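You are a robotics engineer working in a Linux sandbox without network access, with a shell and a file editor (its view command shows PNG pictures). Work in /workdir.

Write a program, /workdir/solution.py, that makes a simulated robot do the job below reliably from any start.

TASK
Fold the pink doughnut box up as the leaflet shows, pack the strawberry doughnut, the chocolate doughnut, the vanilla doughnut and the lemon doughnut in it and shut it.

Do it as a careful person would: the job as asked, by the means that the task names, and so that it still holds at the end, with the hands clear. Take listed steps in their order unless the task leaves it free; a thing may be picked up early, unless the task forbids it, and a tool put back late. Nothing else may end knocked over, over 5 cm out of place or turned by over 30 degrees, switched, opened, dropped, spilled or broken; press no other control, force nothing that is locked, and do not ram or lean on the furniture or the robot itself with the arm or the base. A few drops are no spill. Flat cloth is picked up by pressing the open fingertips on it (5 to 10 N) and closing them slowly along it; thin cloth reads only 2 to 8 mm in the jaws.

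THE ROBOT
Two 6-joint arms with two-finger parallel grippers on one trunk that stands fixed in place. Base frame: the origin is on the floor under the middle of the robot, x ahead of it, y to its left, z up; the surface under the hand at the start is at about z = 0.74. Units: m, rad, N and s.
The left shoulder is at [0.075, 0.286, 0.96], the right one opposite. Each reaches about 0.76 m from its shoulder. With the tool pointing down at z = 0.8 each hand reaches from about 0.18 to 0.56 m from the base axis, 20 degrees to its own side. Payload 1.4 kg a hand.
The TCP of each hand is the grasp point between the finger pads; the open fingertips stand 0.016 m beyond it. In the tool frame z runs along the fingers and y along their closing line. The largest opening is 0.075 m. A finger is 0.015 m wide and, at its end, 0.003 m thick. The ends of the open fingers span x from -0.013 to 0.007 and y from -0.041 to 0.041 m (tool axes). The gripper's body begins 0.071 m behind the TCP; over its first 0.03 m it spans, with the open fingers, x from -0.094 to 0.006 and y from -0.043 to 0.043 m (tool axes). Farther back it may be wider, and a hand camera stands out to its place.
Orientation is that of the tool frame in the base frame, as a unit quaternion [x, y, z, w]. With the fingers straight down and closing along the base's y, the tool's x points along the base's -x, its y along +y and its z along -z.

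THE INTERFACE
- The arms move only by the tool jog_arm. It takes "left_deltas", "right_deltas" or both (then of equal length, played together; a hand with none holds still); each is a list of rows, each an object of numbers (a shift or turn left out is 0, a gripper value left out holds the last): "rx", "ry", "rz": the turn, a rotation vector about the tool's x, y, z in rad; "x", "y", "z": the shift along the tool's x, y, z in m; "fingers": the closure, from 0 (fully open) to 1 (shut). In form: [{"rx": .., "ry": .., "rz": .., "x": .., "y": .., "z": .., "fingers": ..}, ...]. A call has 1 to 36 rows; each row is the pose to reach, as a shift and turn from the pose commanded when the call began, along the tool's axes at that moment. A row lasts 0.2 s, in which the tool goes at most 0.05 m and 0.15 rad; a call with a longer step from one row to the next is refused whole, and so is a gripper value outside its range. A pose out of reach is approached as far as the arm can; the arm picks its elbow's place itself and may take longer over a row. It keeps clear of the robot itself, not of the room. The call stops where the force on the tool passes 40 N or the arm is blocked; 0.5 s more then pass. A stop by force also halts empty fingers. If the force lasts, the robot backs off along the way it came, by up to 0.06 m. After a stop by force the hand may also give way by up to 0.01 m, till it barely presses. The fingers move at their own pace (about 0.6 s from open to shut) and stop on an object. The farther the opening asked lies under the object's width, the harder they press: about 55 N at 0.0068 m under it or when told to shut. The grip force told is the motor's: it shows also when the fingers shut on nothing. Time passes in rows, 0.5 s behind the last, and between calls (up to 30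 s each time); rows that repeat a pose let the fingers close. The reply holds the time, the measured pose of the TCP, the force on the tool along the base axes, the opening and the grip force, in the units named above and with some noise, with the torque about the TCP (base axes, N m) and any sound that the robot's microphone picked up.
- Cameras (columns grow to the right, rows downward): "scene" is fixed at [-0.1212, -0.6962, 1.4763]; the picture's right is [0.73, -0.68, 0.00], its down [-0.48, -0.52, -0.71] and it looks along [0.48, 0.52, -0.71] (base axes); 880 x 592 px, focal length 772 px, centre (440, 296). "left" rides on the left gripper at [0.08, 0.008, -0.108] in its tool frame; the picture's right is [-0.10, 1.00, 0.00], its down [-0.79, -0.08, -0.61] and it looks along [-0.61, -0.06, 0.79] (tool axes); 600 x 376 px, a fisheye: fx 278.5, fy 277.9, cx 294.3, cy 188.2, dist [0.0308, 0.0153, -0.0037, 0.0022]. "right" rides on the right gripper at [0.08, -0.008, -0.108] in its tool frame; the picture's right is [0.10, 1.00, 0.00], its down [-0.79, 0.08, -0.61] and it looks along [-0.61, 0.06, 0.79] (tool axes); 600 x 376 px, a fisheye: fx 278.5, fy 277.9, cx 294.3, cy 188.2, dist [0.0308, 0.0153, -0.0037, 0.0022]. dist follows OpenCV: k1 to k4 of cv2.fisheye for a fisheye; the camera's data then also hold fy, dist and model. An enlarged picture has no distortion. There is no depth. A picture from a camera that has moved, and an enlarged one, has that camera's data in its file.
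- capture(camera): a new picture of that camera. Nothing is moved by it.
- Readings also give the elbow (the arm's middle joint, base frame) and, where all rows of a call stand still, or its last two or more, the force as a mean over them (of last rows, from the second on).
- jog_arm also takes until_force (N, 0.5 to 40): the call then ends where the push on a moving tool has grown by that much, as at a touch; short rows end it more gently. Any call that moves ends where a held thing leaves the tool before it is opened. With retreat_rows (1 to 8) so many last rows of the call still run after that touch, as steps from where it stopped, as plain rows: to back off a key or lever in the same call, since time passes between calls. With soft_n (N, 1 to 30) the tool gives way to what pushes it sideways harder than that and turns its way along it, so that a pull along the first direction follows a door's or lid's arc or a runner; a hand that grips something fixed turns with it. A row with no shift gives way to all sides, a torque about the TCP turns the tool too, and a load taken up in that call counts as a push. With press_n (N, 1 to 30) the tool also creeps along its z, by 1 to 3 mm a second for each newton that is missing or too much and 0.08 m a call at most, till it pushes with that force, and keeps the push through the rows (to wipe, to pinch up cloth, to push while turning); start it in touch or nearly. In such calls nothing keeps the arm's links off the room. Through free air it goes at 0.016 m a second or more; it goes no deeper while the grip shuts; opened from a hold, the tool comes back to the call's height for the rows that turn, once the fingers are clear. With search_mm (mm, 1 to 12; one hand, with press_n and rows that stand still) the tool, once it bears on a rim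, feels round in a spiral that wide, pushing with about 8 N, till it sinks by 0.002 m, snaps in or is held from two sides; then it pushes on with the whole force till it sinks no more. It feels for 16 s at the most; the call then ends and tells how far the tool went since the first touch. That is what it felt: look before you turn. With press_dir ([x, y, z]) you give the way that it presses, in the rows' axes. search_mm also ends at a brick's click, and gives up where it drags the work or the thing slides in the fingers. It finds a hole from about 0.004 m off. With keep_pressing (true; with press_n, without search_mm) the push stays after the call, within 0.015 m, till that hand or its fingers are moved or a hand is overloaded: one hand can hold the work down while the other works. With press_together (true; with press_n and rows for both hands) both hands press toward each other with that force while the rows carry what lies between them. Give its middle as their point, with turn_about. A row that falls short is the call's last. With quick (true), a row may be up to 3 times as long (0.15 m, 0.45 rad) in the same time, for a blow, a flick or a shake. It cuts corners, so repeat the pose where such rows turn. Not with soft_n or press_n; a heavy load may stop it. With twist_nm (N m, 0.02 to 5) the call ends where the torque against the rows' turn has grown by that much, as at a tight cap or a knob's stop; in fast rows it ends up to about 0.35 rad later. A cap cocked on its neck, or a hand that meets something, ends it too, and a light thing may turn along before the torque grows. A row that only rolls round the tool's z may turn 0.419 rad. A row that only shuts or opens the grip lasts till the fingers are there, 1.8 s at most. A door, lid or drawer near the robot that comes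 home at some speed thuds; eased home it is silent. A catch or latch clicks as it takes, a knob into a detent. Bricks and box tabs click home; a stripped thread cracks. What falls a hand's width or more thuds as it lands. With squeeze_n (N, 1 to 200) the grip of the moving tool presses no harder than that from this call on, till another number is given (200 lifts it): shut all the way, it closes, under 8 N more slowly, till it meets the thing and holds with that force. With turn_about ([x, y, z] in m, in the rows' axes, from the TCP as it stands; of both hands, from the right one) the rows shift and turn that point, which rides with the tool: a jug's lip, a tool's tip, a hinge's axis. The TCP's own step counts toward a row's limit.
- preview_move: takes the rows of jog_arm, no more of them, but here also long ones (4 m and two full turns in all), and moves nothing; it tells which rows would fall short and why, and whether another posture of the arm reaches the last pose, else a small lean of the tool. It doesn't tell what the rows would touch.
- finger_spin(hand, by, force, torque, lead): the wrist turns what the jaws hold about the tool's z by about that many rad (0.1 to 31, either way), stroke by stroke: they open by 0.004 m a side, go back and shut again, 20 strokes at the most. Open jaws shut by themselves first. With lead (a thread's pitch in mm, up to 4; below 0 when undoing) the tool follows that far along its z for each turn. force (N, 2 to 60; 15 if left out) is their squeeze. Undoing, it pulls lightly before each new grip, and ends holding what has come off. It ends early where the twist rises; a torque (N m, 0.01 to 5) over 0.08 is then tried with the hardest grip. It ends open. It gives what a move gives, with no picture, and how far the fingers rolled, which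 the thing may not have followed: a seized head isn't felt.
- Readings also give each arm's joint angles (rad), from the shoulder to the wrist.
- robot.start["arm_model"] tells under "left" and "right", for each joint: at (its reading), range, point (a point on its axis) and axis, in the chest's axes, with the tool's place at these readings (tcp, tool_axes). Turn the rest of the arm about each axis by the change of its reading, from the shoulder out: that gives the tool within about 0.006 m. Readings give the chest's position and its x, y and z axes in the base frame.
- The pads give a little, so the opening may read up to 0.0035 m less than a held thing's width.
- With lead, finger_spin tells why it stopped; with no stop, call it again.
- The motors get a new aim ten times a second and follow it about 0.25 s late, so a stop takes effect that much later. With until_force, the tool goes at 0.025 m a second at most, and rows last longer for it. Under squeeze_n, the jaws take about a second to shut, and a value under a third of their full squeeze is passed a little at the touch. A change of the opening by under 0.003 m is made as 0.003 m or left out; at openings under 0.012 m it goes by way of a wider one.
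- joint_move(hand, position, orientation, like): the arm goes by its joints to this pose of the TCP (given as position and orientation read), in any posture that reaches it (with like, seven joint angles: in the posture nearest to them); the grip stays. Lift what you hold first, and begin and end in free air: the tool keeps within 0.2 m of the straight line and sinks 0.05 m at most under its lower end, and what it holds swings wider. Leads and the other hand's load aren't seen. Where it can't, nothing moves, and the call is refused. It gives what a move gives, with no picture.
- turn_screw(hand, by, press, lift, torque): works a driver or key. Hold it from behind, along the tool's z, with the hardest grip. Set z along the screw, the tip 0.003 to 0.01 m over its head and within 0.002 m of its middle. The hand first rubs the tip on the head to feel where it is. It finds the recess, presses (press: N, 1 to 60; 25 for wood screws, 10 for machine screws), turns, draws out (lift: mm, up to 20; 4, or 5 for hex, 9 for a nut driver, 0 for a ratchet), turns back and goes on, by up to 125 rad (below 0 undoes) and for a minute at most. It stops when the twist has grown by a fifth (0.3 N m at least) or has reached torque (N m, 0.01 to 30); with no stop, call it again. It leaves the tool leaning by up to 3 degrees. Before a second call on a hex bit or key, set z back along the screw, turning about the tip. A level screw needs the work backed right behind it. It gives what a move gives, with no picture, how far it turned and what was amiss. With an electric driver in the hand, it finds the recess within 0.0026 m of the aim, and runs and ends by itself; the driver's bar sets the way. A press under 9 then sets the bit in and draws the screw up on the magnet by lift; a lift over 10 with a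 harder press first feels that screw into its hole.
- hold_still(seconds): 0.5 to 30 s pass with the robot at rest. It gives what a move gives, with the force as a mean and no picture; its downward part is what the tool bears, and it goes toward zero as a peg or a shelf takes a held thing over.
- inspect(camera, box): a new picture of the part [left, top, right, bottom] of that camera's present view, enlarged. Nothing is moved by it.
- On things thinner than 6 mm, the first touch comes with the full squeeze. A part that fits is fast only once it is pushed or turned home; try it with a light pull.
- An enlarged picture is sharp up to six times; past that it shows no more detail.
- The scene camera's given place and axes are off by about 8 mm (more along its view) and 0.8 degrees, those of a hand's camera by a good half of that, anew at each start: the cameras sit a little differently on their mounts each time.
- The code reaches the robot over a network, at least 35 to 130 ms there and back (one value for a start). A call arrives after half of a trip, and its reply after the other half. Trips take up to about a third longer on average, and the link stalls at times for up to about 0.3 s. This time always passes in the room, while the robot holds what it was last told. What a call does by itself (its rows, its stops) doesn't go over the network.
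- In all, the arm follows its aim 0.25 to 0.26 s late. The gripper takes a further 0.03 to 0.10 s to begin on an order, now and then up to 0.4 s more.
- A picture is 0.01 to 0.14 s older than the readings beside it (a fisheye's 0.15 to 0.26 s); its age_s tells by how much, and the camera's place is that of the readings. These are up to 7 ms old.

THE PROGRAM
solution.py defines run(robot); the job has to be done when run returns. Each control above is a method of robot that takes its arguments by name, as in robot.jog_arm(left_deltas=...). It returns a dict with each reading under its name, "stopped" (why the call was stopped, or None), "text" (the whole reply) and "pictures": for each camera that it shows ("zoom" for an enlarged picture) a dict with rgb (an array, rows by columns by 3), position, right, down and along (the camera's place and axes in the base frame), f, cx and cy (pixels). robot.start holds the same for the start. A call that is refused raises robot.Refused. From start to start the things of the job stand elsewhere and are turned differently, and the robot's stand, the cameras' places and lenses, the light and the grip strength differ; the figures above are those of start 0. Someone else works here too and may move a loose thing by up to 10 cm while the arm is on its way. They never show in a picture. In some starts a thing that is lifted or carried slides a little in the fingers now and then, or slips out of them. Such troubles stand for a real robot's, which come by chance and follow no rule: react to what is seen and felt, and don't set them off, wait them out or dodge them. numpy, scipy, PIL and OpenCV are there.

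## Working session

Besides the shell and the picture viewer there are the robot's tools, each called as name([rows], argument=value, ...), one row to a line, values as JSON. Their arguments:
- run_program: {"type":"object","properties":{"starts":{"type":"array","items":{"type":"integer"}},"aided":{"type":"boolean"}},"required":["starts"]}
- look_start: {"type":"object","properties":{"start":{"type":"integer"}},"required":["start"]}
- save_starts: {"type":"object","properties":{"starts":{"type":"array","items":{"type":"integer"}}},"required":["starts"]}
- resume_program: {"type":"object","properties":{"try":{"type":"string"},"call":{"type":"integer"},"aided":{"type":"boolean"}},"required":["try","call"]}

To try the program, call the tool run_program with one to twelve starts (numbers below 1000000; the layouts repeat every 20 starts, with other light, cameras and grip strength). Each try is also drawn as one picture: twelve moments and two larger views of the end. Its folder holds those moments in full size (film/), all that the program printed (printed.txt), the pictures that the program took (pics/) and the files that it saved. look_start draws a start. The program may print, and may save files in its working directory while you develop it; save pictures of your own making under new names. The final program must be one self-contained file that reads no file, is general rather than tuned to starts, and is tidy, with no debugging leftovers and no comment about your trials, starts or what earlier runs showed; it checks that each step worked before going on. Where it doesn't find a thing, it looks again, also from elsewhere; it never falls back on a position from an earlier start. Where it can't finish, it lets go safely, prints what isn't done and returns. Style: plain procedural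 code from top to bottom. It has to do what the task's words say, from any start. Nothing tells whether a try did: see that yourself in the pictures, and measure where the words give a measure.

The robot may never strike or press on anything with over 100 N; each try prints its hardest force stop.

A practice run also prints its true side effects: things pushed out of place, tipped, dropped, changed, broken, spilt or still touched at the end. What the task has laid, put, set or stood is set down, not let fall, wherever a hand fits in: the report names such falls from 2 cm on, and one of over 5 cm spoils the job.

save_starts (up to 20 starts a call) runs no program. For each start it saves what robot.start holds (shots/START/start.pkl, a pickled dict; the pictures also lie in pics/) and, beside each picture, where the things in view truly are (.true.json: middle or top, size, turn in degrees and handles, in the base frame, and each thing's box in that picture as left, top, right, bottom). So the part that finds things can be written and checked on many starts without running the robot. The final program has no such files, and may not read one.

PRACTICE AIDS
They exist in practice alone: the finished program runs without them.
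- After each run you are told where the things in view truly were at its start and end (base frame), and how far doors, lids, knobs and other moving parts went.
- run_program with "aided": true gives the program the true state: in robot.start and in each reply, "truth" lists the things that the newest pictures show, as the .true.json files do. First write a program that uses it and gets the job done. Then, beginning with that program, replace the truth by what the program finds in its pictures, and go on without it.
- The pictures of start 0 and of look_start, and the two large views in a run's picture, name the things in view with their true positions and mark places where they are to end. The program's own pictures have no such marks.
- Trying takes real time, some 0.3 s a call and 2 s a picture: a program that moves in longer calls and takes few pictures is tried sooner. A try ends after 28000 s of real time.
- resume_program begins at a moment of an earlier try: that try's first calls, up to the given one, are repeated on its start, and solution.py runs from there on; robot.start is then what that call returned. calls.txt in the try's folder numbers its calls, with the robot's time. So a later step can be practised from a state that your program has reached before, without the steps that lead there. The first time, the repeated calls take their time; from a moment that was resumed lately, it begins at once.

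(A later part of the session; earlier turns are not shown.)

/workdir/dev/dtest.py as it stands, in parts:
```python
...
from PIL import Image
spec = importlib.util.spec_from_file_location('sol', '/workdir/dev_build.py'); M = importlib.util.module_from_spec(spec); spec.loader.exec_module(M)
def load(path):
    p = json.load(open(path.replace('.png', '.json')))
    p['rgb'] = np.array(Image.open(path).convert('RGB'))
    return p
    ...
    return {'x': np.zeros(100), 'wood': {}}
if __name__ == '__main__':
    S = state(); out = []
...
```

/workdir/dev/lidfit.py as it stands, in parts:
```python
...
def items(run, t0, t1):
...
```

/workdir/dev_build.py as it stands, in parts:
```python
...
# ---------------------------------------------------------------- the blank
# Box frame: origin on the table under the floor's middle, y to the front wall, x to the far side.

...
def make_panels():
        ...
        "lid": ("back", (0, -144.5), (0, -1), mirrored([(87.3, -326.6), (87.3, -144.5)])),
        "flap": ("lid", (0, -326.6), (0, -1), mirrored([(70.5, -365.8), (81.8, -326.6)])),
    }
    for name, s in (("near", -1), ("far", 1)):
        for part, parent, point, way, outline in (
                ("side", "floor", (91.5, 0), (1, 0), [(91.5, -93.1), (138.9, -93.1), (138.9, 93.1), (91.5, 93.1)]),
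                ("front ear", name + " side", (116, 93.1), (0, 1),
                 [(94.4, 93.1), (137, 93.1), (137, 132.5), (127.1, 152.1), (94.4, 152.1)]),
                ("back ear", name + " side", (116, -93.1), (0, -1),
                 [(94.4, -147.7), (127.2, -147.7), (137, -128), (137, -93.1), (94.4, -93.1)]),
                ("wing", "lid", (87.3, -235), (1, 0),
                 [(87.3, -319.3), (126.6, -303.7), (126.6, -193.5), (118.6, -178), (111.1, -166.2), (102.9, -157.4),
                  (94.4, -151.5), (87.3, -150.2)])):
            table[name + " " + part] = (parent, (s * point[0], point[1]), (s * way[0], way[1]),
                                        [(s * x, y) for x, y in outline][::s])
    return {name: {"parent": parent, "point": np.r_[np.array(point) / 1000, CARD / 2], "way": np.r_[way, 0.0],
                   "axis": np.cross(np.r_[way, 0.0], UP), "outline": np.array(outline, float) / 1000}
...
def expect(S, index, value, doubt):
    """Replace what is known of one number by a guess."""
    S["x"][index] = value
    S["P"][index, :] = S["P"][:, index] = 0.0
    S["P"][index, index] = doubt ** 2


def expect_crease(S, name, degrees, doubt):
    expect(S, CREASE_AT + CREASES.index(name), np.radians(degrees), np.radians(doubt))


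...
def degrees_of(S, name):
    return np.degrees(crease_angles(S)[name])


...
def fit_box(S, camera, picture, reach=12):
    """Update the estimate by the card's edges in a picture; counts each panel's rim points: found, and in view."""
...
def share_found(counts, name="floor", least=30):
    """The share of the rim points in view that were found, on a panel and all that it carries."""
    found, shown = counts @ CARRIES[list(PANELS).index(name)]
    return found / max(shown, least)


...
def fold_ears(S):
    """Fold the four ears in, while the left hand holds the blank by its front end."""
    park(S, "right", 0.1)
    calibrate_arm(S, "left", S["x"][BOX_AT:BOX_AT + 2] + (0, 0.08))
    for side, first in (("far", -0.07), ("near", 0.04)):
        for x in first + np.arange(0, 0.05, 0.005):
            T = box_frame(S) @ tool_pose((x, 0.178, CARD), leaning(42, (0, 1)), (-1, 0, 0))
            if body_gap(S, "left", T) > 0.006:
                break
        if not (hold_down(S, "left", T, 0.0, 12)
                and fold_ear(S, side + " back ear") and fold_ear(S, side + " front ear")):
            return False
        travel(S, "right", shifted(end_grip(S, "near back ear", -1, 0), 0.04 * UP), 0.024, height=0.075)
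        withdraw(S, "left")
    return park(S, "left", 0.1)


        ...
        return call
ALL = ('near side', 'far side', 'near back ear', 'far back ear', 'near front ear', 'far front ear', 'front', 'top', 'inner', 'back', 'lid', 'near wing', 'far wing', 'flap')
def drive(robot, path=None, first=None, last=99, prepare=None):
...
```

View /workdir/m.png

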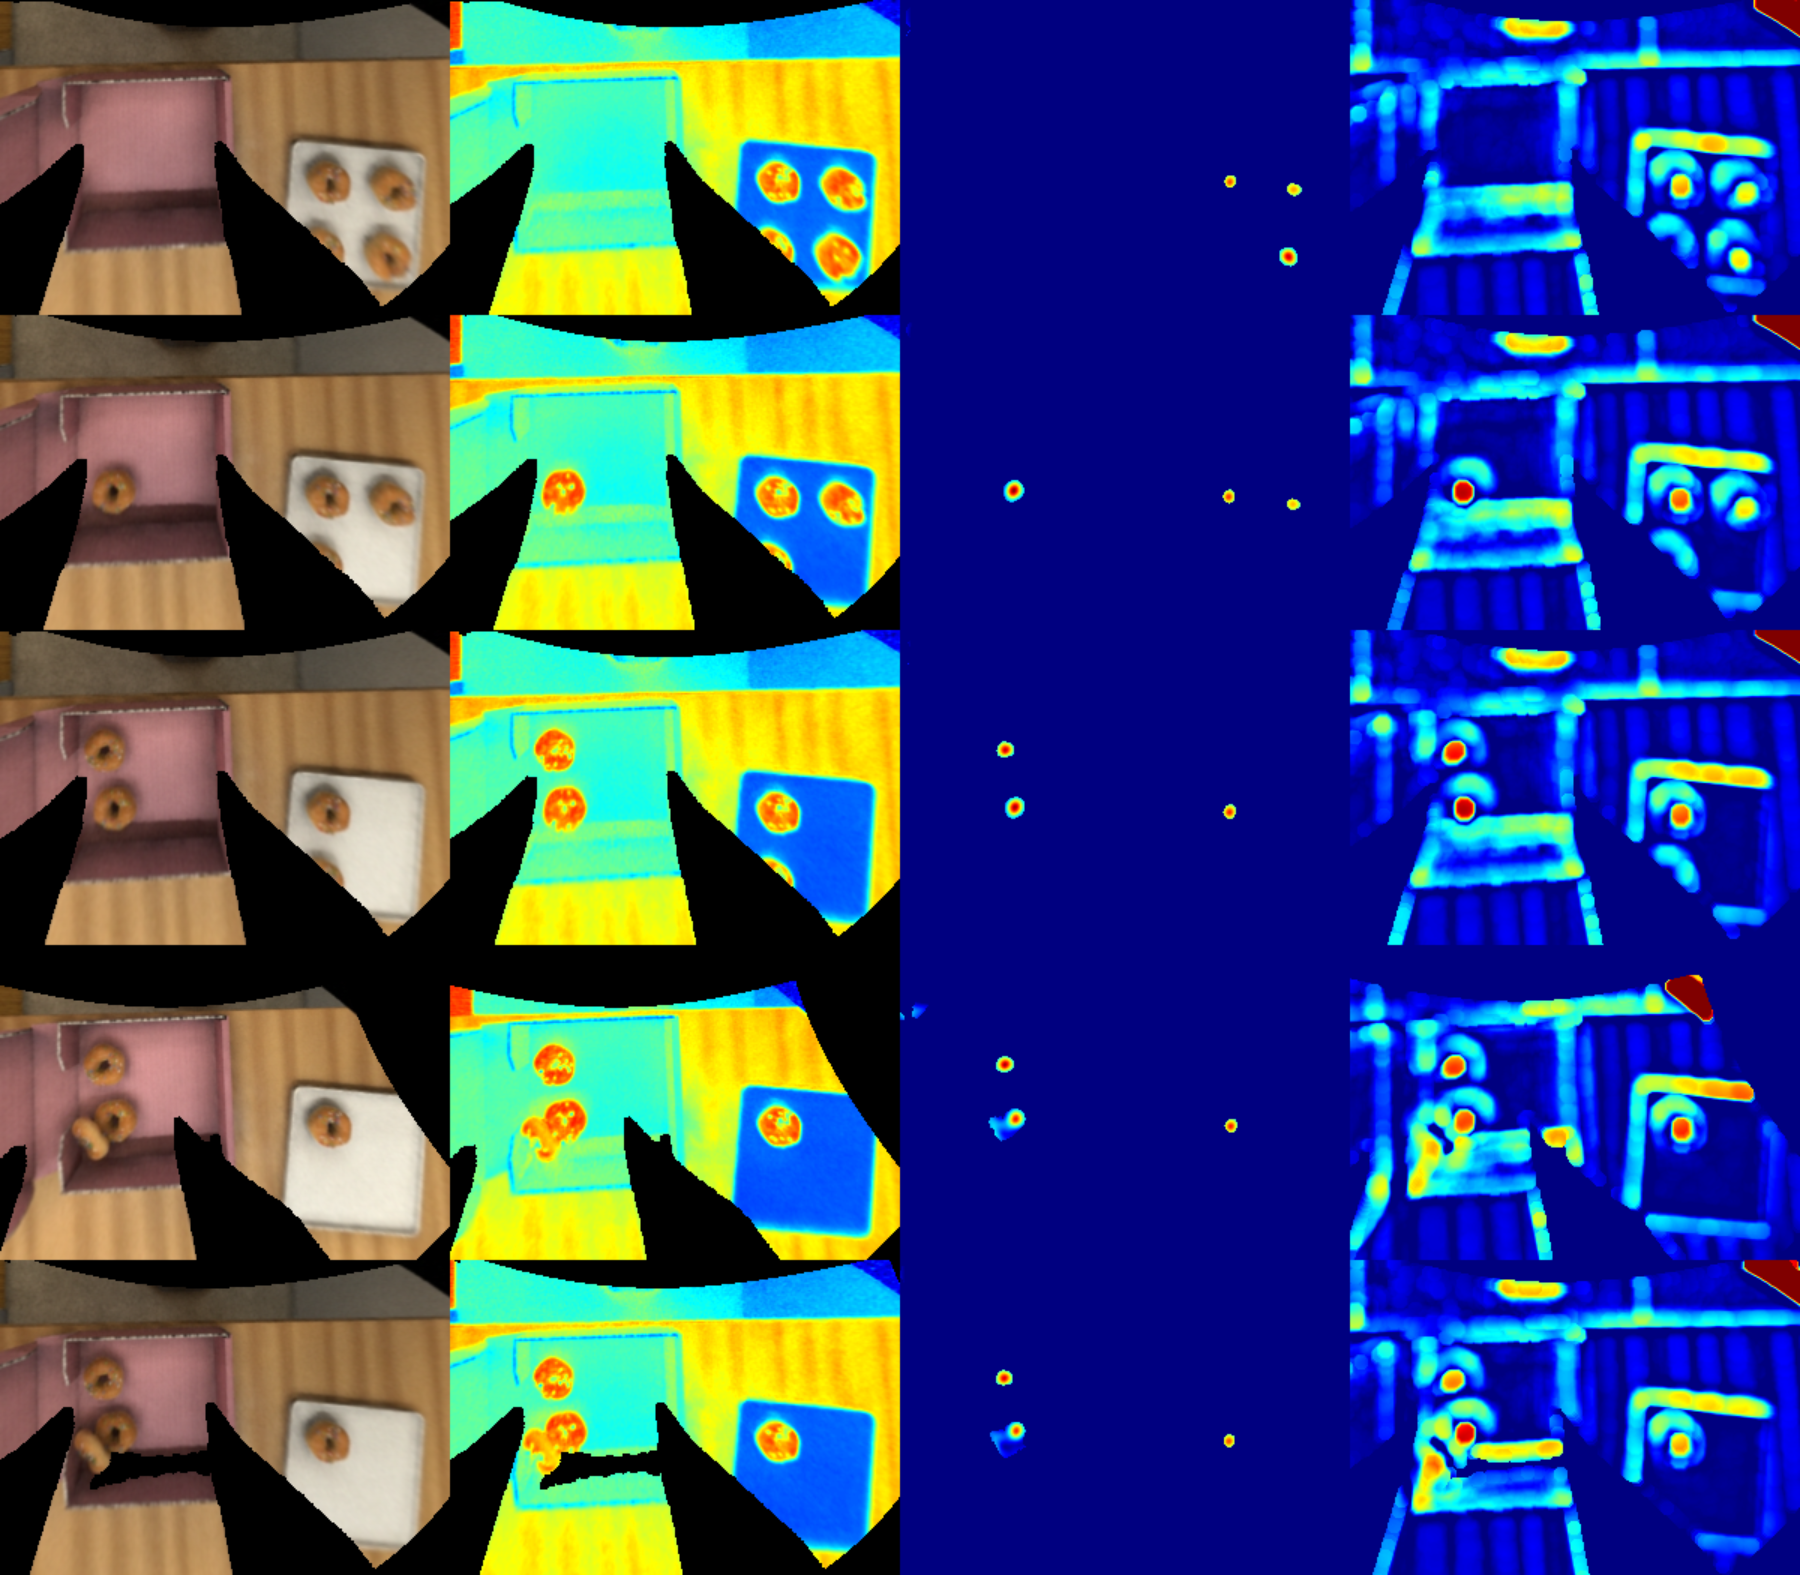

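```bash
cd /workdir && cat dev/replay.py | head -50; cat dev/full.py; cat dev/res.sh; cat dev/dbg.py | head -120; cat mk.sh dev/final.sh
```

```text
import pickle, json, glob, sys, os
sys.path.insert(0,'/workdir')
import solution as M
from solution import *
from PIL import Image
def pic(f):
    p=json.load(open(f)); p={k:(np.array(v) if isinstance(v,list) else v) for k,v in p.items()}
    p['rgb']=np.array(Image.open(f[:-4]+'png').convert('RGB')); return p
class R:
    def inspect(s,**k): return {'pictures':{'zoom':s.zoom}}
def replay(run, use_truth, tmax=1e9, verbose=True, prior=None):
    L=pickle.load(open('/workdir/runs/%s/log.pkl'%run,'rb'))
    r=R(); r.start=dict(pickle.load(open('/workdir/shots/%s/start.pkl'%run.split('start')[1],'rb')))
    r.start['pictures']={c:pic('/workdir/runs/%s/pics/000_%s.json'%(run,c)) for c in ('scene','left','right')}
    S=M.new_state(r)
    if prior: prior(S)
    def tb(e):
        b=truth(S,e['reply']).get('box')
        return b and np.r_[b['centre'][:2], np.radians((b['yaw']+360)%360-180)]
    b=tb(L[0])
    for i,s in enumerate((0.0005,0.0005,0.005) if use_truth else (0.03,0.03,0.1)): expect(S,BOX_AT+i,b[i],s)
    for c in ('right','scene','left'):
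        P=S['P'].copy()
        for _ in range(3):
            if share_found(fit_box(S,c,r.start['pictures'][c],40))>0.9: break
            S['P']=P.copy()
    times=[float(l.split()[1]) for l in open('/workdir/runs/%s/calls.txt'%run) if l.split()[3] in ('capture','inspect')]
    files=[f for f in sorted(glob.glob('/workdir/runs/%s/pics/*.json'%run)) if '000_' not in f and 'true' not in f]
    last=b; rec=[]; hand=None
    for f,t in zip(files,times):
        cam=f.split('_')[-1][:-5]
        if cam=='scene': continue
        p=pic(f)
        if cam=='zoom' and p['position'][2]>1.3: continue
        found=max(j for j,e in enumerate(L) if e['reply']['time']<=t), hand if cam=='zoom' else cam
        k,hand=found; e=L[k]
        if e['reply']['time']>tmax: break
        for key in ('aim','q','way','push'): S[key]=e[key]
        S['width']={h:e['reply'][h+'_grip_width'] for h in HANDS}
        if cam=='zoom':
            r.zoom=p; ok=fit_fingertips(S,hand)
            if verbose: print('tips',hand,ok, 1000*arm_errors(S,hand)[6:12])
            continue
        nxt=L[min(k+1,len(L)-1)]; b=tb(nxt)
        if b is None: continue
        if np.abs(b-last).max()>0.0001:
            S['x'][BOX_AT:BOX_AT+3]+=b-last; box_may_have_moved(S,0.003); last=b
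            if use_truth:
                for i,s in enumerate((0.0007,0.0007,0.006)): expect(S,BOX_AT+i,b[i],s)
        elif e['reply']['time']>22 and not use_truth: box_may_have_moved(S,0.002)
def run(robot):
    drive(robot)
#!/bin/sh
# res.sh RUN K [LAST]: build a program that resumes at checkpoint K of RUN; prints the call
cd /workdir; printf "def run(robot):\n    drive(robot, '$1/S$2.pkl', last=${3:-99})\n" > dev/res.py; ./mk.sh dev/res.py
python3 -c "import pickle; print('call', pickle.load(open('runs/$1/S$2.pkl','rb'))['calls'])"


# ---- dev helpers
import pickle
np.set_printoptions(precision=1, suppress=True, linewidth=200)
def keep(S, name='S'):
    print('ALERTS', ALERTS)
    pickle.dump({k: v for k, v in S.items() if k not in ('robot', 'reply', 'dbg', 'dbg2')}, open(name + '.pkl', 'wb'))
def truth(S, r=None):
    r = r or S['robot'].capture(camera='scene')
    d = {}
    for t in r.get('truth', []):
        n = t['name'].replace('pink doughnut box', '').strip() or 'box'
        n = n.replace('right', 'near').replace('left', 'far').replace(' wall', '').replace('wall ', '').replace('lid ', '')
        d[n] = t
    return d
def tell(S, label='', r=None):
    d = truth(S, r)
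    b = d.get('box')
    print('%.0f' % S['reply']['time'], label, {k: v['now'] for k, v in d.items() if abs(v.get('now', 0)) > 0.5},
          (b['centre'], round((b['yaw'] + 360) % 360 - 180, 1), b['tilt']) if b else '')
    return d
def snap(S, point=(0, 0, 0.03), half=0.13):
    c = S.setdefault('scene0', {k: v for k, v in S['robot'].start['pictures']['scene'].items() if k != 'rgb'}) if 'scene0' not in S else S['scene0']
    P = apply(inverse(camera_frame(c)), apply(box_frame(S), point)); u, v = project(c, P); h = c['f'] * half / P[2]
    return S['robot'].inspect(camera='scene', box=[int(max(0, u - 1.486 * h)), int(max(0, v - h)), int(min(880, u + 1.486 * h)), int(min(592, v + h))])
def tip(S, hand, spot=(0, 0, TIP)):
    return 1000 * apply(inverse(box_frame(S)) @ true_tool(S, hand), spot)
def BP(S, point, fingers, front, spot=(0.0, 0.0, TIP)):
    return box_frame(S) @ tool_pose(np.array(point) / 1000, fingers, front, spot)
def lean(degrees, toward):
    """finger direction when the hand's top leans toward this horizontal direction"""
    a = np.radians(degrees)
    return -np.cos(a) * UP - np.sin(a) * unit(np.r_[toward, 0.0])
def init_truth(S):
    t = truth(S, S['robot'].start)['box']
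    for k, (v, s) in enumerate(zip((*t['centre'][:2], np.radians((t['yaw'] + 360) % 360 - 180)), (0.01, 0.01, 0.03))):
        expect(S, BOX_AT + k, v, s)
PARK = {'left': np.array([-0.3, 0.1, 1.5, 1.4, 0, 0]), 'right': np.array([-0.3, 0.1, 1.5, 1.4, 0, 0])}
def calibrate(S):
    for h in HANDS:
        print(h, share_found(fit_box(S, h, S['robot'].start['pictures'][h], 40)))
    print('scene', share_found(fit_box(S, 'scene', S['robot'].start['pictures']['scene'], 28)))
    for h, s in (('left', 1), ('right', -1)):
        o = 'left' if h == 'right' else 'right'
        swing_arms(S, {o: PARK[o]})
        for k, (p, f, x) in enumerate((((0, 60 * s, 130), lean(20, (0, s)), (-1, 0, 0)), ((-30, 60 * s, 90), lean(30, (-1, s)), (0, s, 0)), ((20, 40 * s, 80), lean(30, (.3, s)), (.7, s, 0)), ((-60, 40 * s, 70), lean(25, (-1, s * .5)), (-1, -.2 * s, 0)))):
            q, room = backward(h, BP(S, p, f, x))
            if room < 0.05:
                print('no reach', h, k); continue
            swing_arms(S, {h: q}, {h: 0.075 if k < 3 else 0.0}); learn_friction(S, h)
            before = tip(S, h)
            print(h, k, 'miss', before - p, '%.2f' % share_found(fit_box(S, h, take(S, h), 28)), tip(S, h) - before, fit_fingertips(S, h) if k in (1, 3) else '')
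        print(arm_errors(S, h)[:12] * 1000, S['drag'][h] * [[1000], [1]])
    print(S['x'][BOX_AT:BOX_AT + 3] * 1000)
def load(robot, path):
    S = pickle.load(open('/workdir/runs/' + path, 'rb')); S['robot'] = robot; S['reply'] = robot.start
    if len(S['x']) < CREASE_AT + len(CREASES):
        at = [30] * 6 + [60] * 6; S['x'] = np.insert(S['x'], at, 0); S['P'] = np.insert(np.insert(S['P'], at, 0, 0), at, 0, 1); S['P'] += np.diag((np.diag(S['P']) == 0) * 1e-9)
    S.setdefault('push', {h: np.zeros(3) for h in HANDS}); S.setdefault('astray', set()); S.setdefault('clicks', 0); S.setdefault('wood', {}); S.setdefault('carrying', False); S.setdefault('aimed width', dict(S['width']))
    return S
def cal2(S):
    S['scene0'] = {k: v for k, v in S['robot'].start['pictures']['scene'].items() if k != 'rgb'}
    calibrate(S)
LOG = []; ALERTS = []
_note = note_readings
def note_readings(S, reply):
    _note(S, reply)
    if 'short' in reply.get('text', ''): print('TEXT', [l[:5] + l[52:170] for l in reply['text'].split('\n') if 'short' in l]); ALERTS.append('%.0f short' % reply['time'])
    if reply.get('stopped'): ALERTS.append('%.0f %s' % (reply['time'], reply['stopped'][:70]))
    if len(S['aim']) == 2:
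        LOG.append({'reply': {k: v for k, v in reply.items() if k not in ('pictures', 'text')}, **{k: {h: np.copy(S[k][h]) for h in HANDS} for k in ('aim', 'q', 'way', 'push')}, 'x': S['x'].copy()})
        pickle.dump(LOG, open('log.pkl', 'wb'))
def wrench(S, h):
    q = S['q'][h]; T, points, axes = arm_chain(h, q)
    J = np.c_[np.cross(axes, apply(T, (0, 0, TIP)) - points), axes]
    return np.linalg.solve(J, STIFFNESS * (S['aim'][h] - q))
def swing_arms(S, goals, widths=None):
    for h, q in goals.items(): travel(S, h, forward(h, q), widths and widths[h])
def trace(S, label, name=None, hand='right'):
    d = truth(S, S['reply']); b = d.get('box'); out = ['%.0f' % S['reply']['time'], label]
    if name:
        w = S['width'][hand]; T = inverse(crease_frame(S, name)) @ true_tool(S, hand)
        out += ['w %.1f' % (w * 1000), S['reply'][hand + '_gripper_force'], 1000 * apply(T, (0, 0, TIP)), S['reply'][hand + '_wrist_force'], d[name]['now'] if name in d else '?']
    if b: out += [1000 * (np.array(b['centre'][:2]) - S['x'][BOX_AT:BOX_AT + 2]), '%.0f' % ((b['yaw'] + 360) % 360 - 180 - np.degrees(S['x'][BOX_AT + 2]))]
    print(*out)
def compare(S, label=''):
    d = truth(S, S['reply']); b = d.get('box')
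    print('%.0f' % S['reply']['time'], label, S.get('share'), ' '.join('%s %.0f/%.0f' % (k, degrees_of(S, k), v['now']) for k, v in d.items() if k in CREASES and (abs(v['now'] - degrees_of(S, k)) > 2.5 or k in label)),
          S['x'][BOX_AT:BOX_AT + 2] * 1000, '%.1f' % np.degrees(S['x'][BOX_AT + 2]), (b['centre'][:2], (b['yaw'] + 360) % 360 - 180) if b else '')
def _blob():
    B = [(0.082, 0, -0.113, 0.026), (0.05, 0, -0.12, 0.014), (0.02, 0, -0.12, 0.014)]
    B += [(x, y, -0.09, 0.02) for x in (-0.075, -0.044, -0.013) for y in (-0.04, -0.013, 0.013, 0.04)]
    B += [(-0.044, 0, z, 0.036) for z in (-0.12, -0.145, -0.17, -0.195)]
    return np.array(B)
BLOB = _blob()
def spheres(hand, q, w):
    T, points, axes = arm_chain(hand, q)
    F = [(x, s * (w / 2 + r), z, r) for s in (1, -1) for z, r, xs in ((0.013, 0.002, (0.003, -0.011)), (0.0, 0.003, (0.002, -0.012, -0.024)), (-0.015, 0.005, (0, -0.018, -0.036)), (-0.035, 0.008, (-0.003, -0.027, -0.052)), (-0.055, 0.012, (-0.007, -0.037, -0.067))) for x in xs]
    B = np.r_[BLOB, F]
    arm = [np.r_[a + t * (b - a), r] for a, b, r in zip(points[1:4], points[2:5], (0.066, 0.056, 0.042)) for t in np.linspace(0, 1, 8)]
    return np.r_[np.c_[apply(T, B[:, :3]), B[:, 3]], arm]
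def clearance(qs, ws):
    A, B = (spheres(h, qs[h], ws[h]) for h in HANDS)
    D = np.linalg.norm(A[:, None, :3] - B[None, :, :3], axis=2) - A[:, None, 3] - B[None, :, 3]
    return D.min(), np.unravel_index(D.argmin(), D.shape)
_play = play
def play(S, aims, widths=None, **options):
    n = max(len(r) for r in aims.values())
    c = min(clearance({h: (aims[h][min(k, len(aims[h]) - 1)] if h in aims else S['q'][h]) + arm_errors(S, h)[:6] for h in HANDS}, S['width']) for k in range(n))
    if c[0] < 0.005: print('CLEARANCE %.0f' % (1000 * c[0]), [int(i) for i in c[1]])
    return _play(S, aims, widths, **options)
def ftrace(S, label):
    d = truth(S); b = d.get('box'); T = inverse(box_frame(S)) @ true_tool(S, 'left'); w = S['width']['left']
    tips = sorted([1000 * apply(T, (0.005, k * w / 2, TIP))[1:] for k in (1, -1)], key=lambda p: p[0])
    print(label, *tips, S['reply']['left_gripper_force'], [round(d[k]['now']) if k in d else '?' for k in ('front', 'top', 'inner')], 1000 * (np.array(b['centre'][:2]) - S['x'][BOX_AT:BOX_AT + 2]), (b['yaw'] + 360) % 360 - 180, b['tilt'])
def load_at(robot, run):
    """state of an earlier run at the moment from which this one resumes"""
    S = load(robot, run + '/S.pkl')
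    L = pickle.load(open('/workdir/runs/' + run + '/log.pkl', 'rb'))
#!/bin/sh
cd /workdir; cat src/[a-y]_*.py dev/dbg.py "$@" > solution.py; python3 -c "import solution"
#!/bin/sh
cd /workdir; cat src/[a-y]_*.py | grep -v '#dev$' > solution.py; python3 -c "import solution"; wc -l solution.py
```

```bash
cd /workdir && cat src/i_lid.py; grep -h "survey\|over box" runs/0[6-9]*/printed.txt | tail -40 | cut -c1-200
```

```text
# ---------------------------------------------------------------- the back wall, the lid's wings and its flap

# The right fingertips' y and z in mm: under the flap and up with the lid, down behind it, and up with the back wall.
LID_SWEEP = np.array([(-382, 16), (-348, 16), (-347, 32), (-343, 55), (-330, 95), (-305, 140), (-265, 178), (-215, 195),
                      (-195, 145), (-180, 85), (-165, 32), (-156, 13), (-144, 10)], float)
BACK_SWEEP = np.array([(-134, 10), (-130, 15), (-128, 22), (-123, 29), (-116, 33), (-107, 35), (-99, 35),
                       (-94, 35)], float)
LID_LEAVE = np.array([(-94, 35), (-115, 32), (-160, 30), (-220, 50), (-285, 80)], float)
# Grips on a wing: the camera's side, the hand's slant, and the angle at which the inner finger meets the lid.
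WING_GRIPS = ((1, 15, 125), (1, 20, 135), (1, 30, 148), (1, 42, 156), (-1, 0, 125), (-1, 12, 146), (-1, 20, 153),
              (-1, 28, 156))


def behind_box(S, y, z):
    """The shut right hand behind the box (in mm); far back it leans toward the near side as well, to spare its reach.
    Close to the box it turns its broad side up, as a ramp that keeps the lid's edge away from the wrist."""
    aside, lean = np.interp(y, (-300, -200), (0.75, 0.15)), np.interp(z, (40, 150), (47, 30))
    roll = np.interp(y, (-300, -200), (0, 0.75))
    T = tool_pose((0, y / 1000, z / 1000), leaning(lean, (-aside, -1)), (-1, aside, 0))
    return box_frame(S) @ swing(tip_of(T), T[:3, 2], -roll) @ T


def grip_front(S):
    """Take the front wall, over which the left hand stands astride, as upright as that arm's reach allows."""
    B = box_frame(S)
    grips = [B @ tool_pose((-0.012, 0.093, 0.006 + lean / 8000), leaning(lean, (-1, 0)), (-1, 0, 0))
             for lean in (0, 8, 16, 24)]
    T = next((T for T in grips if readings_for(S, "left", T)[0][2] > JOINT_LOW[2] + 0.35), grips[-1])
    for _ in range(3):
        poses = between(true_tool(S, "left"), shifted(T, 0.008 * UP), 8)
        follow(S, "left", poses, 0.026)
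        settle(S, "left", poses[-1], 0.002, 2)
        if (follow(S, "left", between(poses[-1], T, 4) + [T] * 3, (0.026,) * 4 + (0.018, 0.012, 0.005),
                   pushes=-np.outer((0, 0, 0, 0, 1, 2, 3), UP)) and 0.006 < S["width"]["left"] < 0.014):
            S["held"] = (B, T)
            box_may_have_moved(S, 0.004)
            print('grip', S['width']['left'], S['reply']['left_gripper_force'], tip(S, 'left')); angles(S)  #dev
            return True
        withdraw(S, "left", 0.026, 0.02)
    return False


def tip_box(S, degrees, down):
    """With the left hand on the front wall, tip the box's rear up by these angles; below zero it is pressed down."""
    B, T = S["held"]
    poses = [swing(apply(B, (0, 0.098, 0)), B[:3, 0], -np.radians(d)) @ T for d in degrees]
    return follow(S, "left", poses, pushes=[-down * UP] * len(poses), rest=2)


def shift_box(S, goal):
    """Slide the box, held by its front wall, to this place and turn."""
    motion, before = on_table(*goal) @ inverse(box_frame(S)), true_tool(S, "left")
    S["held"] = [motion @ F for F in S["held"]]
    poses = sliding(before, S["held"][1])
    follow(S, "left", poses, pushes=[-UP] * len(poses), rest=4)
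    tip_box(S, (-1, -2), 10)
    note_box_moved(S, true_tool(S, "left") @ inverse(before))


def about_lid_crease(S, radius, directions):
    """Points (y, z) of the box at this distance from the lid's crease, in directions that rise from the back."""
    crease = apply(panel_frames(crease_angles(S))["back"], PANELS["lid"]["point"])[1:]
    return crease + radius * np.c_[-np.cos(np.radians(directions)), np.sin(np.radians(directions))]


def lid_direction(S):
    return degrees_of(S, "back") + degrees_of(S, "lid")


def way_under_lid(S):
    """The right fingertips' way to the back wall, on which they lift the lid by its outer end."""
    if lid_direction(S) <= 25:
        return LID_SWEEP
    under, end = lid_direction(S) - 12, 0.185 + panel_length("flap") * np.cos(np.radians(degrees_of(S, "flap")))
    return np.r_[1000 * about_lid_crease(S, end + 0.03, [under]),
                 1000 * about_lid_crease(S, end - 0.028, np.linspace(under, max(under, 70), 4)), LID_SWEEP[-4:]]


def raise_back(S):
    """Get the right hand under the lid and the back wall, tipping the box if that lies flat, and push the wall up."""
    def poses(stations):
        return [behind_box(S, *station) for station in stations]

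    way, tilts = way_under_lid(S), np.array([0, 0, 2, 4, 6, 8]) * (degrees_of(S, "back") < 12)
    if not travel(S, "right", behind_box(S, way[0, 0], max(way[0, 1], 35)), 0.0, height=lid_top(S) + 0.04):
        return
    box_may_have_moved(S, 0.003)
    fit_box(S, "right", take(S, "right"), 8)
    compare(S, 'behind')  #dev
    tip_box(S, tilts, 12)
    under = (glide(S, "right", behind_box(S, *way[0]), rest=0) and follow(S, "right", poses(halved(way)), rest=0)
             and lead(S, "right", poses(BACK_SWEEP[:3]), 0.0, most=6))
    angles(S, 'under', ('front', 'back', 'lid', 'flap')); print(tip(S, 'right'))  #dev
    tip_box(S, np.r_[tilts[-2:0:-1], -3], 20)
    if under:
        angles(S, 'level', ('front', 'back', 'lid', 'flap')); print(tip(S, 'right'))  #dev
        lead(S, "right", poses(BACK_SWEEP[[3, 4, 5, 6, 7, 7]]), 0.0, most=11)
        wait(S, CREASE_TIME)
        angles(S, 'up', ('front', 'back', 'lid', 'flap')); print(tip(S, 'right'), S['push']['right']); snap(S, (0, -0.15, 0.03), 0.22)  #dev
        follow(S, "right", poses(halved(LID_LEAVE)))
    else:
        _, y, z = 1000 * tip_of(inverse(box_frame(S)) @ true_tool(S, "right"))
        follow(S, "right", poses(np.linspace((y, z + 10), (-390, max(z, 60)), 10)))
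    tip_box(S, [-2], 10)
    angles(S, 'rest', ('front', 'back', 'lid', 'flap'))  #dev
    expect_crease(S, "back", 42, 8)
    expect_crease(S, "lid", 32, 8)


def lid_top(S):
    """How high over the table the fingertips pass clear of the lid and its flap."""
    F = panel_frames(crease_angles(S))
    return max(apply(F[name], (0, y, 0))[2] for name, y in (("lid", -0.327), ("flap", -0.366))) + 0.025


def view_lid(S, *panels):
    """Look at the raised lid from above the box."""
    for name, doubt in (("back", 8), ("lid", 8), ("flap", 4)):
        expect_crease(S, name, degrees_of(S, name), doubt)
    aside, height = 0.06 * ("far wing" in panels) - 0.04 * ("near wing" in panels), max(lid_top(S), 0.2)
    for x, y in ((-0.05, -0.08), (-0.08, -0.12), (-0.02, -0.06)):
        travel(S, "right", box_frame(S) @ tool_pose((x + aside, y, height), -UP, (-1, 0, 0)), 0.04, height)
        box_may_have_moved(S, 0.003)
        seen = look(S, "right", "lid", *panels)
        compare(S, 'lid back ' + ' '.join(panels))  #dev
        if seen:
            return True
    return False


def supposing(S, place=None, lean=0.0):
    """The estimate with the box elsewhere, or the lid leaning more; where that lies flat, the back wall gives."""
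    other = {**S, "x": S["x"].copy()}
    if place is not None:
        other["x"][BOX_AT:BOX_AT + 3] = place
    lid = degrees_of(S, "lid") + lean
    other["x"][CREASE_AT + CREASES.index("lid")] = np.radians(max(lid, 0.0))
    other["x"][CREASE_AT + CREASES.index("back")] += np.radians(min(lid, 0.0))
    return other


def lid_grip(S, name, side, slant, degrees):
    """Jaws on the faces of a wing or of the flap, from above; side is as for an ear, slant leans the hand's top."""
    F, a = crease_frame(S, name, degrees), np.radians(slant)
    if name == "flap":
        return F @ tool_pose((0.013, 0.01, 0), (-np.cos(a), np.sin(a), 0), (0, -1, 0), (-0.003, 0, TIP))
    up = 1 if name == "near wing" else -1
    return F @ tool_pose((0.03, up * 0.058, 0), (-np.sin(a), -up * np.cos(a), 0), (side, 0, 0), (-0.003, 0, TIP))


def roll_poses(S, name, side, slant, lean, turns):
    """The grips along a roll, in whose first part the lid's lean changes by so much."""
    shares = np.minimum(1.5 * (turns - turns[0]) / (turns[-1] - turns[0]), 1)
    return [lid_grip(supposing(S, lean=share * lean), name, side, slant, d) for share, d in zip(shares, turns)]


def plan_roll(S, name):
    """The way to turn a wing or the flap farthest: the box's place, the grip, the lid's lean and the angles."""
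    now, (x, y, yaw), plans = degrees_of(S, name), S["x"][BOX_AT:BOX_AT + 3], []
    places = [(x, y, yaw), (0.345, y, 0.0), (0.345, y, -0.17), (0.33, y, -0.3)]
    if name != "far wing":
        places += [(0.37, y, 0.17), (0.37, y, -0.17)]
    grips, leans = WING_GRIPS, (0, 15, -15, -30)
    if name == "flap":
        grips, leans = ((1, 15, 142), (1, 22, 128)), (-degrees_of(S, "lid") - 9,)
    for (moves, place), (side, slant, most), lean in product(enumerate(places), grips, leans):
        there = supposing(S, place)
        left = box_frame(there) @ inverse(box_frame(S)) @ true_tool(S, "left")

        def fit(T):
            return at_ease(S, "right", T) and arms_apart(left, T)

        starts = [d for d in now + np.arange(0, 31, 6) if fit(lid_grip(there, name, side, slant, d))]
        if starts and starts[0] + 20 < most:
            turns = np.linspace(starts[0], most, 16)
            fits = [fit(T) for T in roll_poses(there, name, side, slant, lean, turns)]
            count = (fits + [False]).index(False)
            last = turns[count - 1]
            worth = last if name == "flap" or last > 148 else 0.8 * min(last, 108) + 0.2 * last
            worth -= 0.3 * (starts[0] - now) + 4 * bool(moves) + 10 * abs(place[2]) + 2 * bool(lean)
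            plans.append((worth, place, (name, side, slant, lean, turns), count))
    return max(plans, key=lambda plan: plan[0])[1:] if plans else None


def roll_lid_part(S, name):
    """Take a wing or the flap by its faces, turn it far inward, let its crease set, and let go."""
    plan = plan_roll(S, name)
    if plan is None:
        return
    place, roll, count = plan
    side, slant, _, turns = roll[1:]
    print(name, np.round(place, 3).tolist(), roll[1:4], turns[0], turns[count - 1])  #dev
    if np.abs(place - S["x"][BOX_AT:BOX_AT + 3]).max() > 0.002:
        shift_box(S, place)
        view_lid(S)
    now = degrees_of(S, name)
    width = 0.04 + 0.0004 * (turns[0] - now)

    def open_grip(depth):
        T = lid_grip(S, name, side, slant, turns[0])
        middle = tip_of(lid_grip(S, name, side, slant, (now + turns[0]) / 2))
        return shifted(T, middle - tip_of(T) + depth * T[:3, 2])

    if not travel(S, "right", open_grip(-0.055), width, height=lid_top(S)):
        return
    box_may_have_moved(S, 0.002)
    fit_box(S, "right", take(S, "right"), 8)
    compare(S, name + ' lid')  #dev
    poses = roll_poses(S, *roll)[:count]
    if (glide(S, "right", open_grip(-0.035), rest=0) and glide(S, "right", open_grip(0), rest=1)
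            and follow(S, "right", between(open_grip(0), poses[0], 4), np.linspace(width, PINCH, 5)[1:], rest=2)
            and S["width"]["right"] > 0.0012):
        trace(S, 'gripped', name)  #dev
        rest = kept(turns[count - 1] - 4)
        if follow(S, "right", poses):
            wait(S, CREASE_TIME)
            S["rolled"] = turns[count - 1]
            trace(S, 'rolled', name); take(S, 'right')  #dev
            follow(S, "right", poses[min(np.searchsorted(turns, rest), count - 1):][::-1], rest=0)
        expect_crease(S, name, max(now, rest), 8)
    T = true_tool(S, "right")
    follow(S, "right", [T] * 2 + [T @ frame(p=(0, 0, -d)) for d in (0.01, 0.025, 0.045, 0.06)], (0.015, 0.036), rest=0)


def fold_back(S):
    return grip_front(S) and stand_back(S)


def stand_back(S):
    """Push the back wall up till it is seen to stay well up."""
    for _ in range(3):
        raise_back(S)
        if view_lid(S, "back") and degrees_of(S, "back") > 30:
            return True
    return False


def fold_lid_parts(S):
    """Fold both wings square to the lid and the flap nearly so, while the left hand holds the front wall."""
    for name, degrees in (("far wing", 84), ("near wing", 84), ("flap", 70)):
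        S["rolled"] = 0
        for _ in range(5):
            roll_lid_part(S, name)
            if view_lid(S, name) and degrees_of(S, name) >= (min(degrees, 72) if S["rolled"] >= 148 else degrees):
                break
        else:
            return False
    return True


def ready_for_packing(S):
    """Set the box square, bring its back wall up again, and let go of it."""
    shift_box(S, (0.355, S["x"][BOX_AT + 1], 0.0))
    view_lid(S)
    if degrees_of(S, "back") < 34 and not stand_back(S):
        return False
    withdraw(S, "left", np.array([0.012, 0.02, 0.024, 0.024, 0.024]), 0.08)
    return True
survey [[389.0, -155.0], [312.0, -156.0], [392.0, -85.0]] [[413.0, 170.0]]
872 over box near 0.94 back 48/44 [ 354.4 -113.5] 0.1 ([0.355, -0.114], 0.0)
survey [[313.0, -83.0], [390.0, -155.0], [313.0, -156.0], [393.0, -85.0]] []
survey [] [[453.0, 97.0], [389.0, -7.0], [369.0, 77.0], [473.0, 13.0]]
784 over box near 0.92  [ 353.7 -203.6] -1.1 ([0.352, -0.205], 0.0)
survey [[389.0, -248.0]] [[453.0, 95.0], [388.0, -7.0], [474.0, 11.0]]
816 over box near 0.98 back 46/43 [ 353.2 -201.8] -0.6 ([0.352, -0.205], 0.0)
survey [[314.0, -242.0], [389.0, -247.0]] [[452.0, 95.0], [474.0, 12.0]]
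850 over box near 0.91 back 46/43 [ 353.9 -201.3] -0.2 ([0.352, -0.205], 0.0)
survey [[314.0, -243.0], [391.0, -172.0], [389.0, -248.0]] [[453.0, 94.0]]
882 over box near 0.93 back 46/43 [ 353.7 -202.1] -0.7 ([0.352, -0.205], 0.0)
survey [[317.0, -172.0], [314.0, -243.0], [391.0, -172.0], [389.0, -248.0]] []
survey [] [[338.0, 290.0], [245.0, 215.0], [330.0, 205.0], [254.0, 300.0]]
866 over box near 0.91  [ 357.6 -101.8] 0.6 ([0.354, -0.098], 1.0)
survey [[399.0, -129.0]] [[245.0, 214.0], [331.0, 204.0], [256.0, 299.0]]
898 over box near 0.96  [ 355.7 -104.6] 0.2 ([0.354, -0.098], 1.0)
survey [[398.0, -130.0], [324.0, -130.0]] [[245.0, 214.0], [255.0, 299.0]]
932 over box near 0.95  [ 358.9 -105. ] 0.7 ([0.354, -0.098], 1.0)
survey [[400.0, -131.0], [399.0, -58.0], [325.0, -130.0]] [[256.0, 299.0]]
965 over box near 0.81  [ 357.2 -105.3] 0.4 ([0.356, -0.097], 1.0)
survey [[399.0, -131.0], [399.0, -59.0], [325.0, -130.0], [323.0, -63.0]] []
survey [] [[359.0, 135.0], [274.0, 49.0], [360.0, 50.0], [274.0, 136.0]]
859 over box near 0.84 back 49/45 far wing 91/84 lid 31/34 top 77/80 inner 102/99 [ 351.8 -127.6] -1.3 ([0.351, -0.121], -1.0)
survey [[385.0, -169.0]] [[274.0, 49.0], [275.0, 136.0], [361.0, 49.0]]
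893 over box near 0.77 back 49/45 lid 31/34 top 76/80 inner 103/99 [ 351.1 -127.8] -0.8 ([0.351, -0.121], -1.0)
survey [[385.0, -169.0], [314.0, -168.0]] [[274.0, 49.0], [275.0, 135.0]]
926 over box near 0.93 top 77/80 inner 103/99 back 48/45 far wing 91/84 [ 352.2 -128.9] -1.2 ([0.351, -0.121], -1.0)
survey [[387.0, -170.0], [390.0, -93.0], [315.0, -168.0]] [[275.0, 135.0]]
955 over box near 0.94 top 77/80 inner 103/99 back 48/45 [ 351.2 -127.2] -1.2 ([0.351, -0.121], -1.0)
survey [[385.0, -170.0], [312.0, -97.0], [389.0, -93.0], [314.0, -168.0]] []
survey [] [[423.0, 297.0], [310.0, 258.0], [387.0, 220.0], [348.0, 335.0]]
876 over box near 0.97  [ 354.  -113.2] -0.2 ([0.357, -0.116], 0.0)
survey [[393.0, -154.0]] [[423.0, 297.0], [309.0, 258.0], [347.0, 335.0]]
910 over box near 0.88  [ 353.  -111.3] -0.2 ([0.357, -0.116], 0.0)
survey [[313.0, -152.0], [393.0, -154.0]] [[309.0, 258.0], [347.0, 335.0]]
survey [[313.0, -152.0], [393.0, -154.0]] [[377.0, 252.0], [347.0, 335.0]]
969 over box near 0.94  [ 354.7 -112.7] -0.1 ([0.357, -0.116], 0.0)
survey [[313.0, -153.0], [392.0, -81.0], [393.0, -154.0]] [[347.0, 336.0]]
1000 over box near 0.90  [ 353.2 -110.9] -0.1 ([0.357, -0.116], 0.0)
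survey [[313.0, -153.0], [313.0, -83.0], [392.0, -81.0], [393.0, -154.0]] []
```

```bash
cd /workdir && cat > dev/ftest.py <<'EOF'
import sys, pickle; sys.path.insert(0, '/workdir/dev')
from dtest import *
ANG = {'front': 89.5, 'top': 80, 'inner': 99, 'back': 42, 'lid': 32, 'flap': 75, 'near side': 89.5, 'far side': 89.5, 'near front ear': 90, 'far front ear': 90, 'near back ear': 85, 'far back ear': 85, 'near wing': 86, 'far wing': 86}
def fresh(box, **ang):
    n = M.CREASE_AT + len(M.CREASES)
    S = {'x': np.zeros(n), 'P': np.eye(n) * 1e-8, 'wood': {}}
    for k, d in enumerate([0.006] * 3 + [0.06] * 3): M.expect(S, M.SCENE_AT + k, 0, d)
    for k, (v, d) in enumerate(zip(box, (0.003, 0.003, 0.02))): M.expect(S, M.BOX_AT + k, v, d)
    for name, a in {**ANG, **{k.replace('_', ' '): v for k, v in ang.items()}}.items(): M.expect_crease(S, name, a, 8 if name in ('back', 'lid', 'flap') or 'wing' in name or 'back ear' in name else 1)
    return S
def draw(S, p):
    im = cv2.resize(p['rgb'][..., ::-1], None, fx=1.6, fy=1.6); pixels, found, shown, panel = S['dbg']
    for (u, v), f, s in zip(pixels, found, shown):
        if s: cv2.circle(im, (int(1.6 * u), int(1.6 * v)), 1, (0, 255, 0) if f else (0, 0, 255), -1)
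    return im
if __name__ == '__main__':
    out = []
    for path in sys.argv[1:]:
        p = load(path); S = fresh((0.353, -0.105, 0.0)); P = S['P'].copy()
        for _ in range(3):
            S['P'] = P.copy(); c = M.fit_box(S, 'scene', p, 40)
        print(path, '%.2f' % M.share_found(c), {n: '%d/%d' % tuple(c[:, k]) for k, n in enumerate(M.PANELS) if c[1, k]}, {n: round(M.degrees_of(S, n)) for n in M.CREASES if n in ('back', 'lid', 'flap') or 'wing' in n or 'back ear' in n})
        out.append(draw(S, p))
    out += [0 * out[0]] * (len(out) % 2)
    cv2.imwrite('/workdir/m.png', np.vstack([np.hstack(out[k:k + 2]) for k in range(0, len(out), 2)]))
EOF
P=runs/102_start132/pics; python3 dev/ftest.py $P/403_left.png $P/405_left.png $P/422_left.png $P/440_left.png $P/442_left.png $P/501_left.png
```

```text
runs/102_start132/pics/403_left.png 0.73 {'front': '48/48', 'top': '3/3', 'back': '10/10', 'lid': '1/1', 'flap': '10/10', 'near side': '63/129', 'near front ear': '0/2', 'near wing': '27/28', 'far side': '27/27', 'far wing': '6/10'} {'back': 45, 'lid': 36, 'flap': 73, 'near back ear': 85, 'near wing': 82, 'far back ear': 85, 'far wing': 88}
runs/102_start132/pics/405_left.png 0.97 {'front': '24/24', 'top': '0/1', 'inner': '2/2', 'back': '8/12', 'lid': '2/5', 'flap': '22/22', 'near side': '147/147', 'near front ear': '0/1', 'near back ear': '16/16', 'near wing': '115/116', 'far side': '41/41', 'far back ear': '4/4'} {'back': 47, 'lid': 35, 'flap': 74, 'near back ear': 89, 'near wing': 90, 'far back ear': 90, 'far wing': 86}
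runs/102_start132/pics/422_left.png 0.98 {'front': '22/22', 'top': '0/1', 'inner': '3/3', 'back': '8/13', 'lid': '2/2', 'flap': '17/17', 'near side': '147/148', 'near front ear': '0/1', 'near back ear': '17/17', 'near wing': '113/114', 'far side': '43/43'} {'back': 47, 'lid': 34, 'flap': 74, 'near back ear': 88, 'near wing': 90, 'far back ear': 85, 'far wing': 86}
runs/102_start132/pics/440_left.png 0.98 {'front': '25/25', 'top': '0/1', 'inner': '3/3', 'back': '8/13', 'lid': '2/2', 'flap': '41/41', 'near side': '147/148', 'near front ear': '1/2', 'near back ear': '15/16', 'near wing': '116/117', 'far side': '44/44', 'far wing': '6/6'} {'back': 39, 'lid': 35, 'flap': 74, 'near back ear': 89, 'near wing': 90, 'far back ear': 85, 'far wing': 93}
runs/102_start132/pics/442_left.png 0.97 {'front': '24/24', 'top': '0/1', 'inner': '2/3', 'back': '4/13', 'lid': '1/1', 'flap': '41/41', 'near side': '148/148', 'near front ear': '1/2', 'near back ear': '15/16', 'near wing': '118/119', 'far side': '44/44', 'far wing': '6/6'} {'back': 39, 'lid': 35, 'flap': 75, 'near back ear': 89, 'near wing': 90, 'far back ear': 85, 'far wing': 91}
runs/102_start132/pics/501_left.png 0.98 {'front': '29/29', 'top': '1/1', 'inner': '2/2', 'back': '9/14', 'lid': '1/3', 'flap': '40/40', 'near side': '148/148', 'near front ear': '0/1', 'near back ear': '22/22', 'near wing': '122/123', 'far side': '40/40', 'far back ear': '4/4', 'far wing': '2/3'} {'back': 40, 'lid': 34, 'flap': 75, 'near back ear': 89, 'near wing': 90, 'far back ear': 82, 'far wing': 93}
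```

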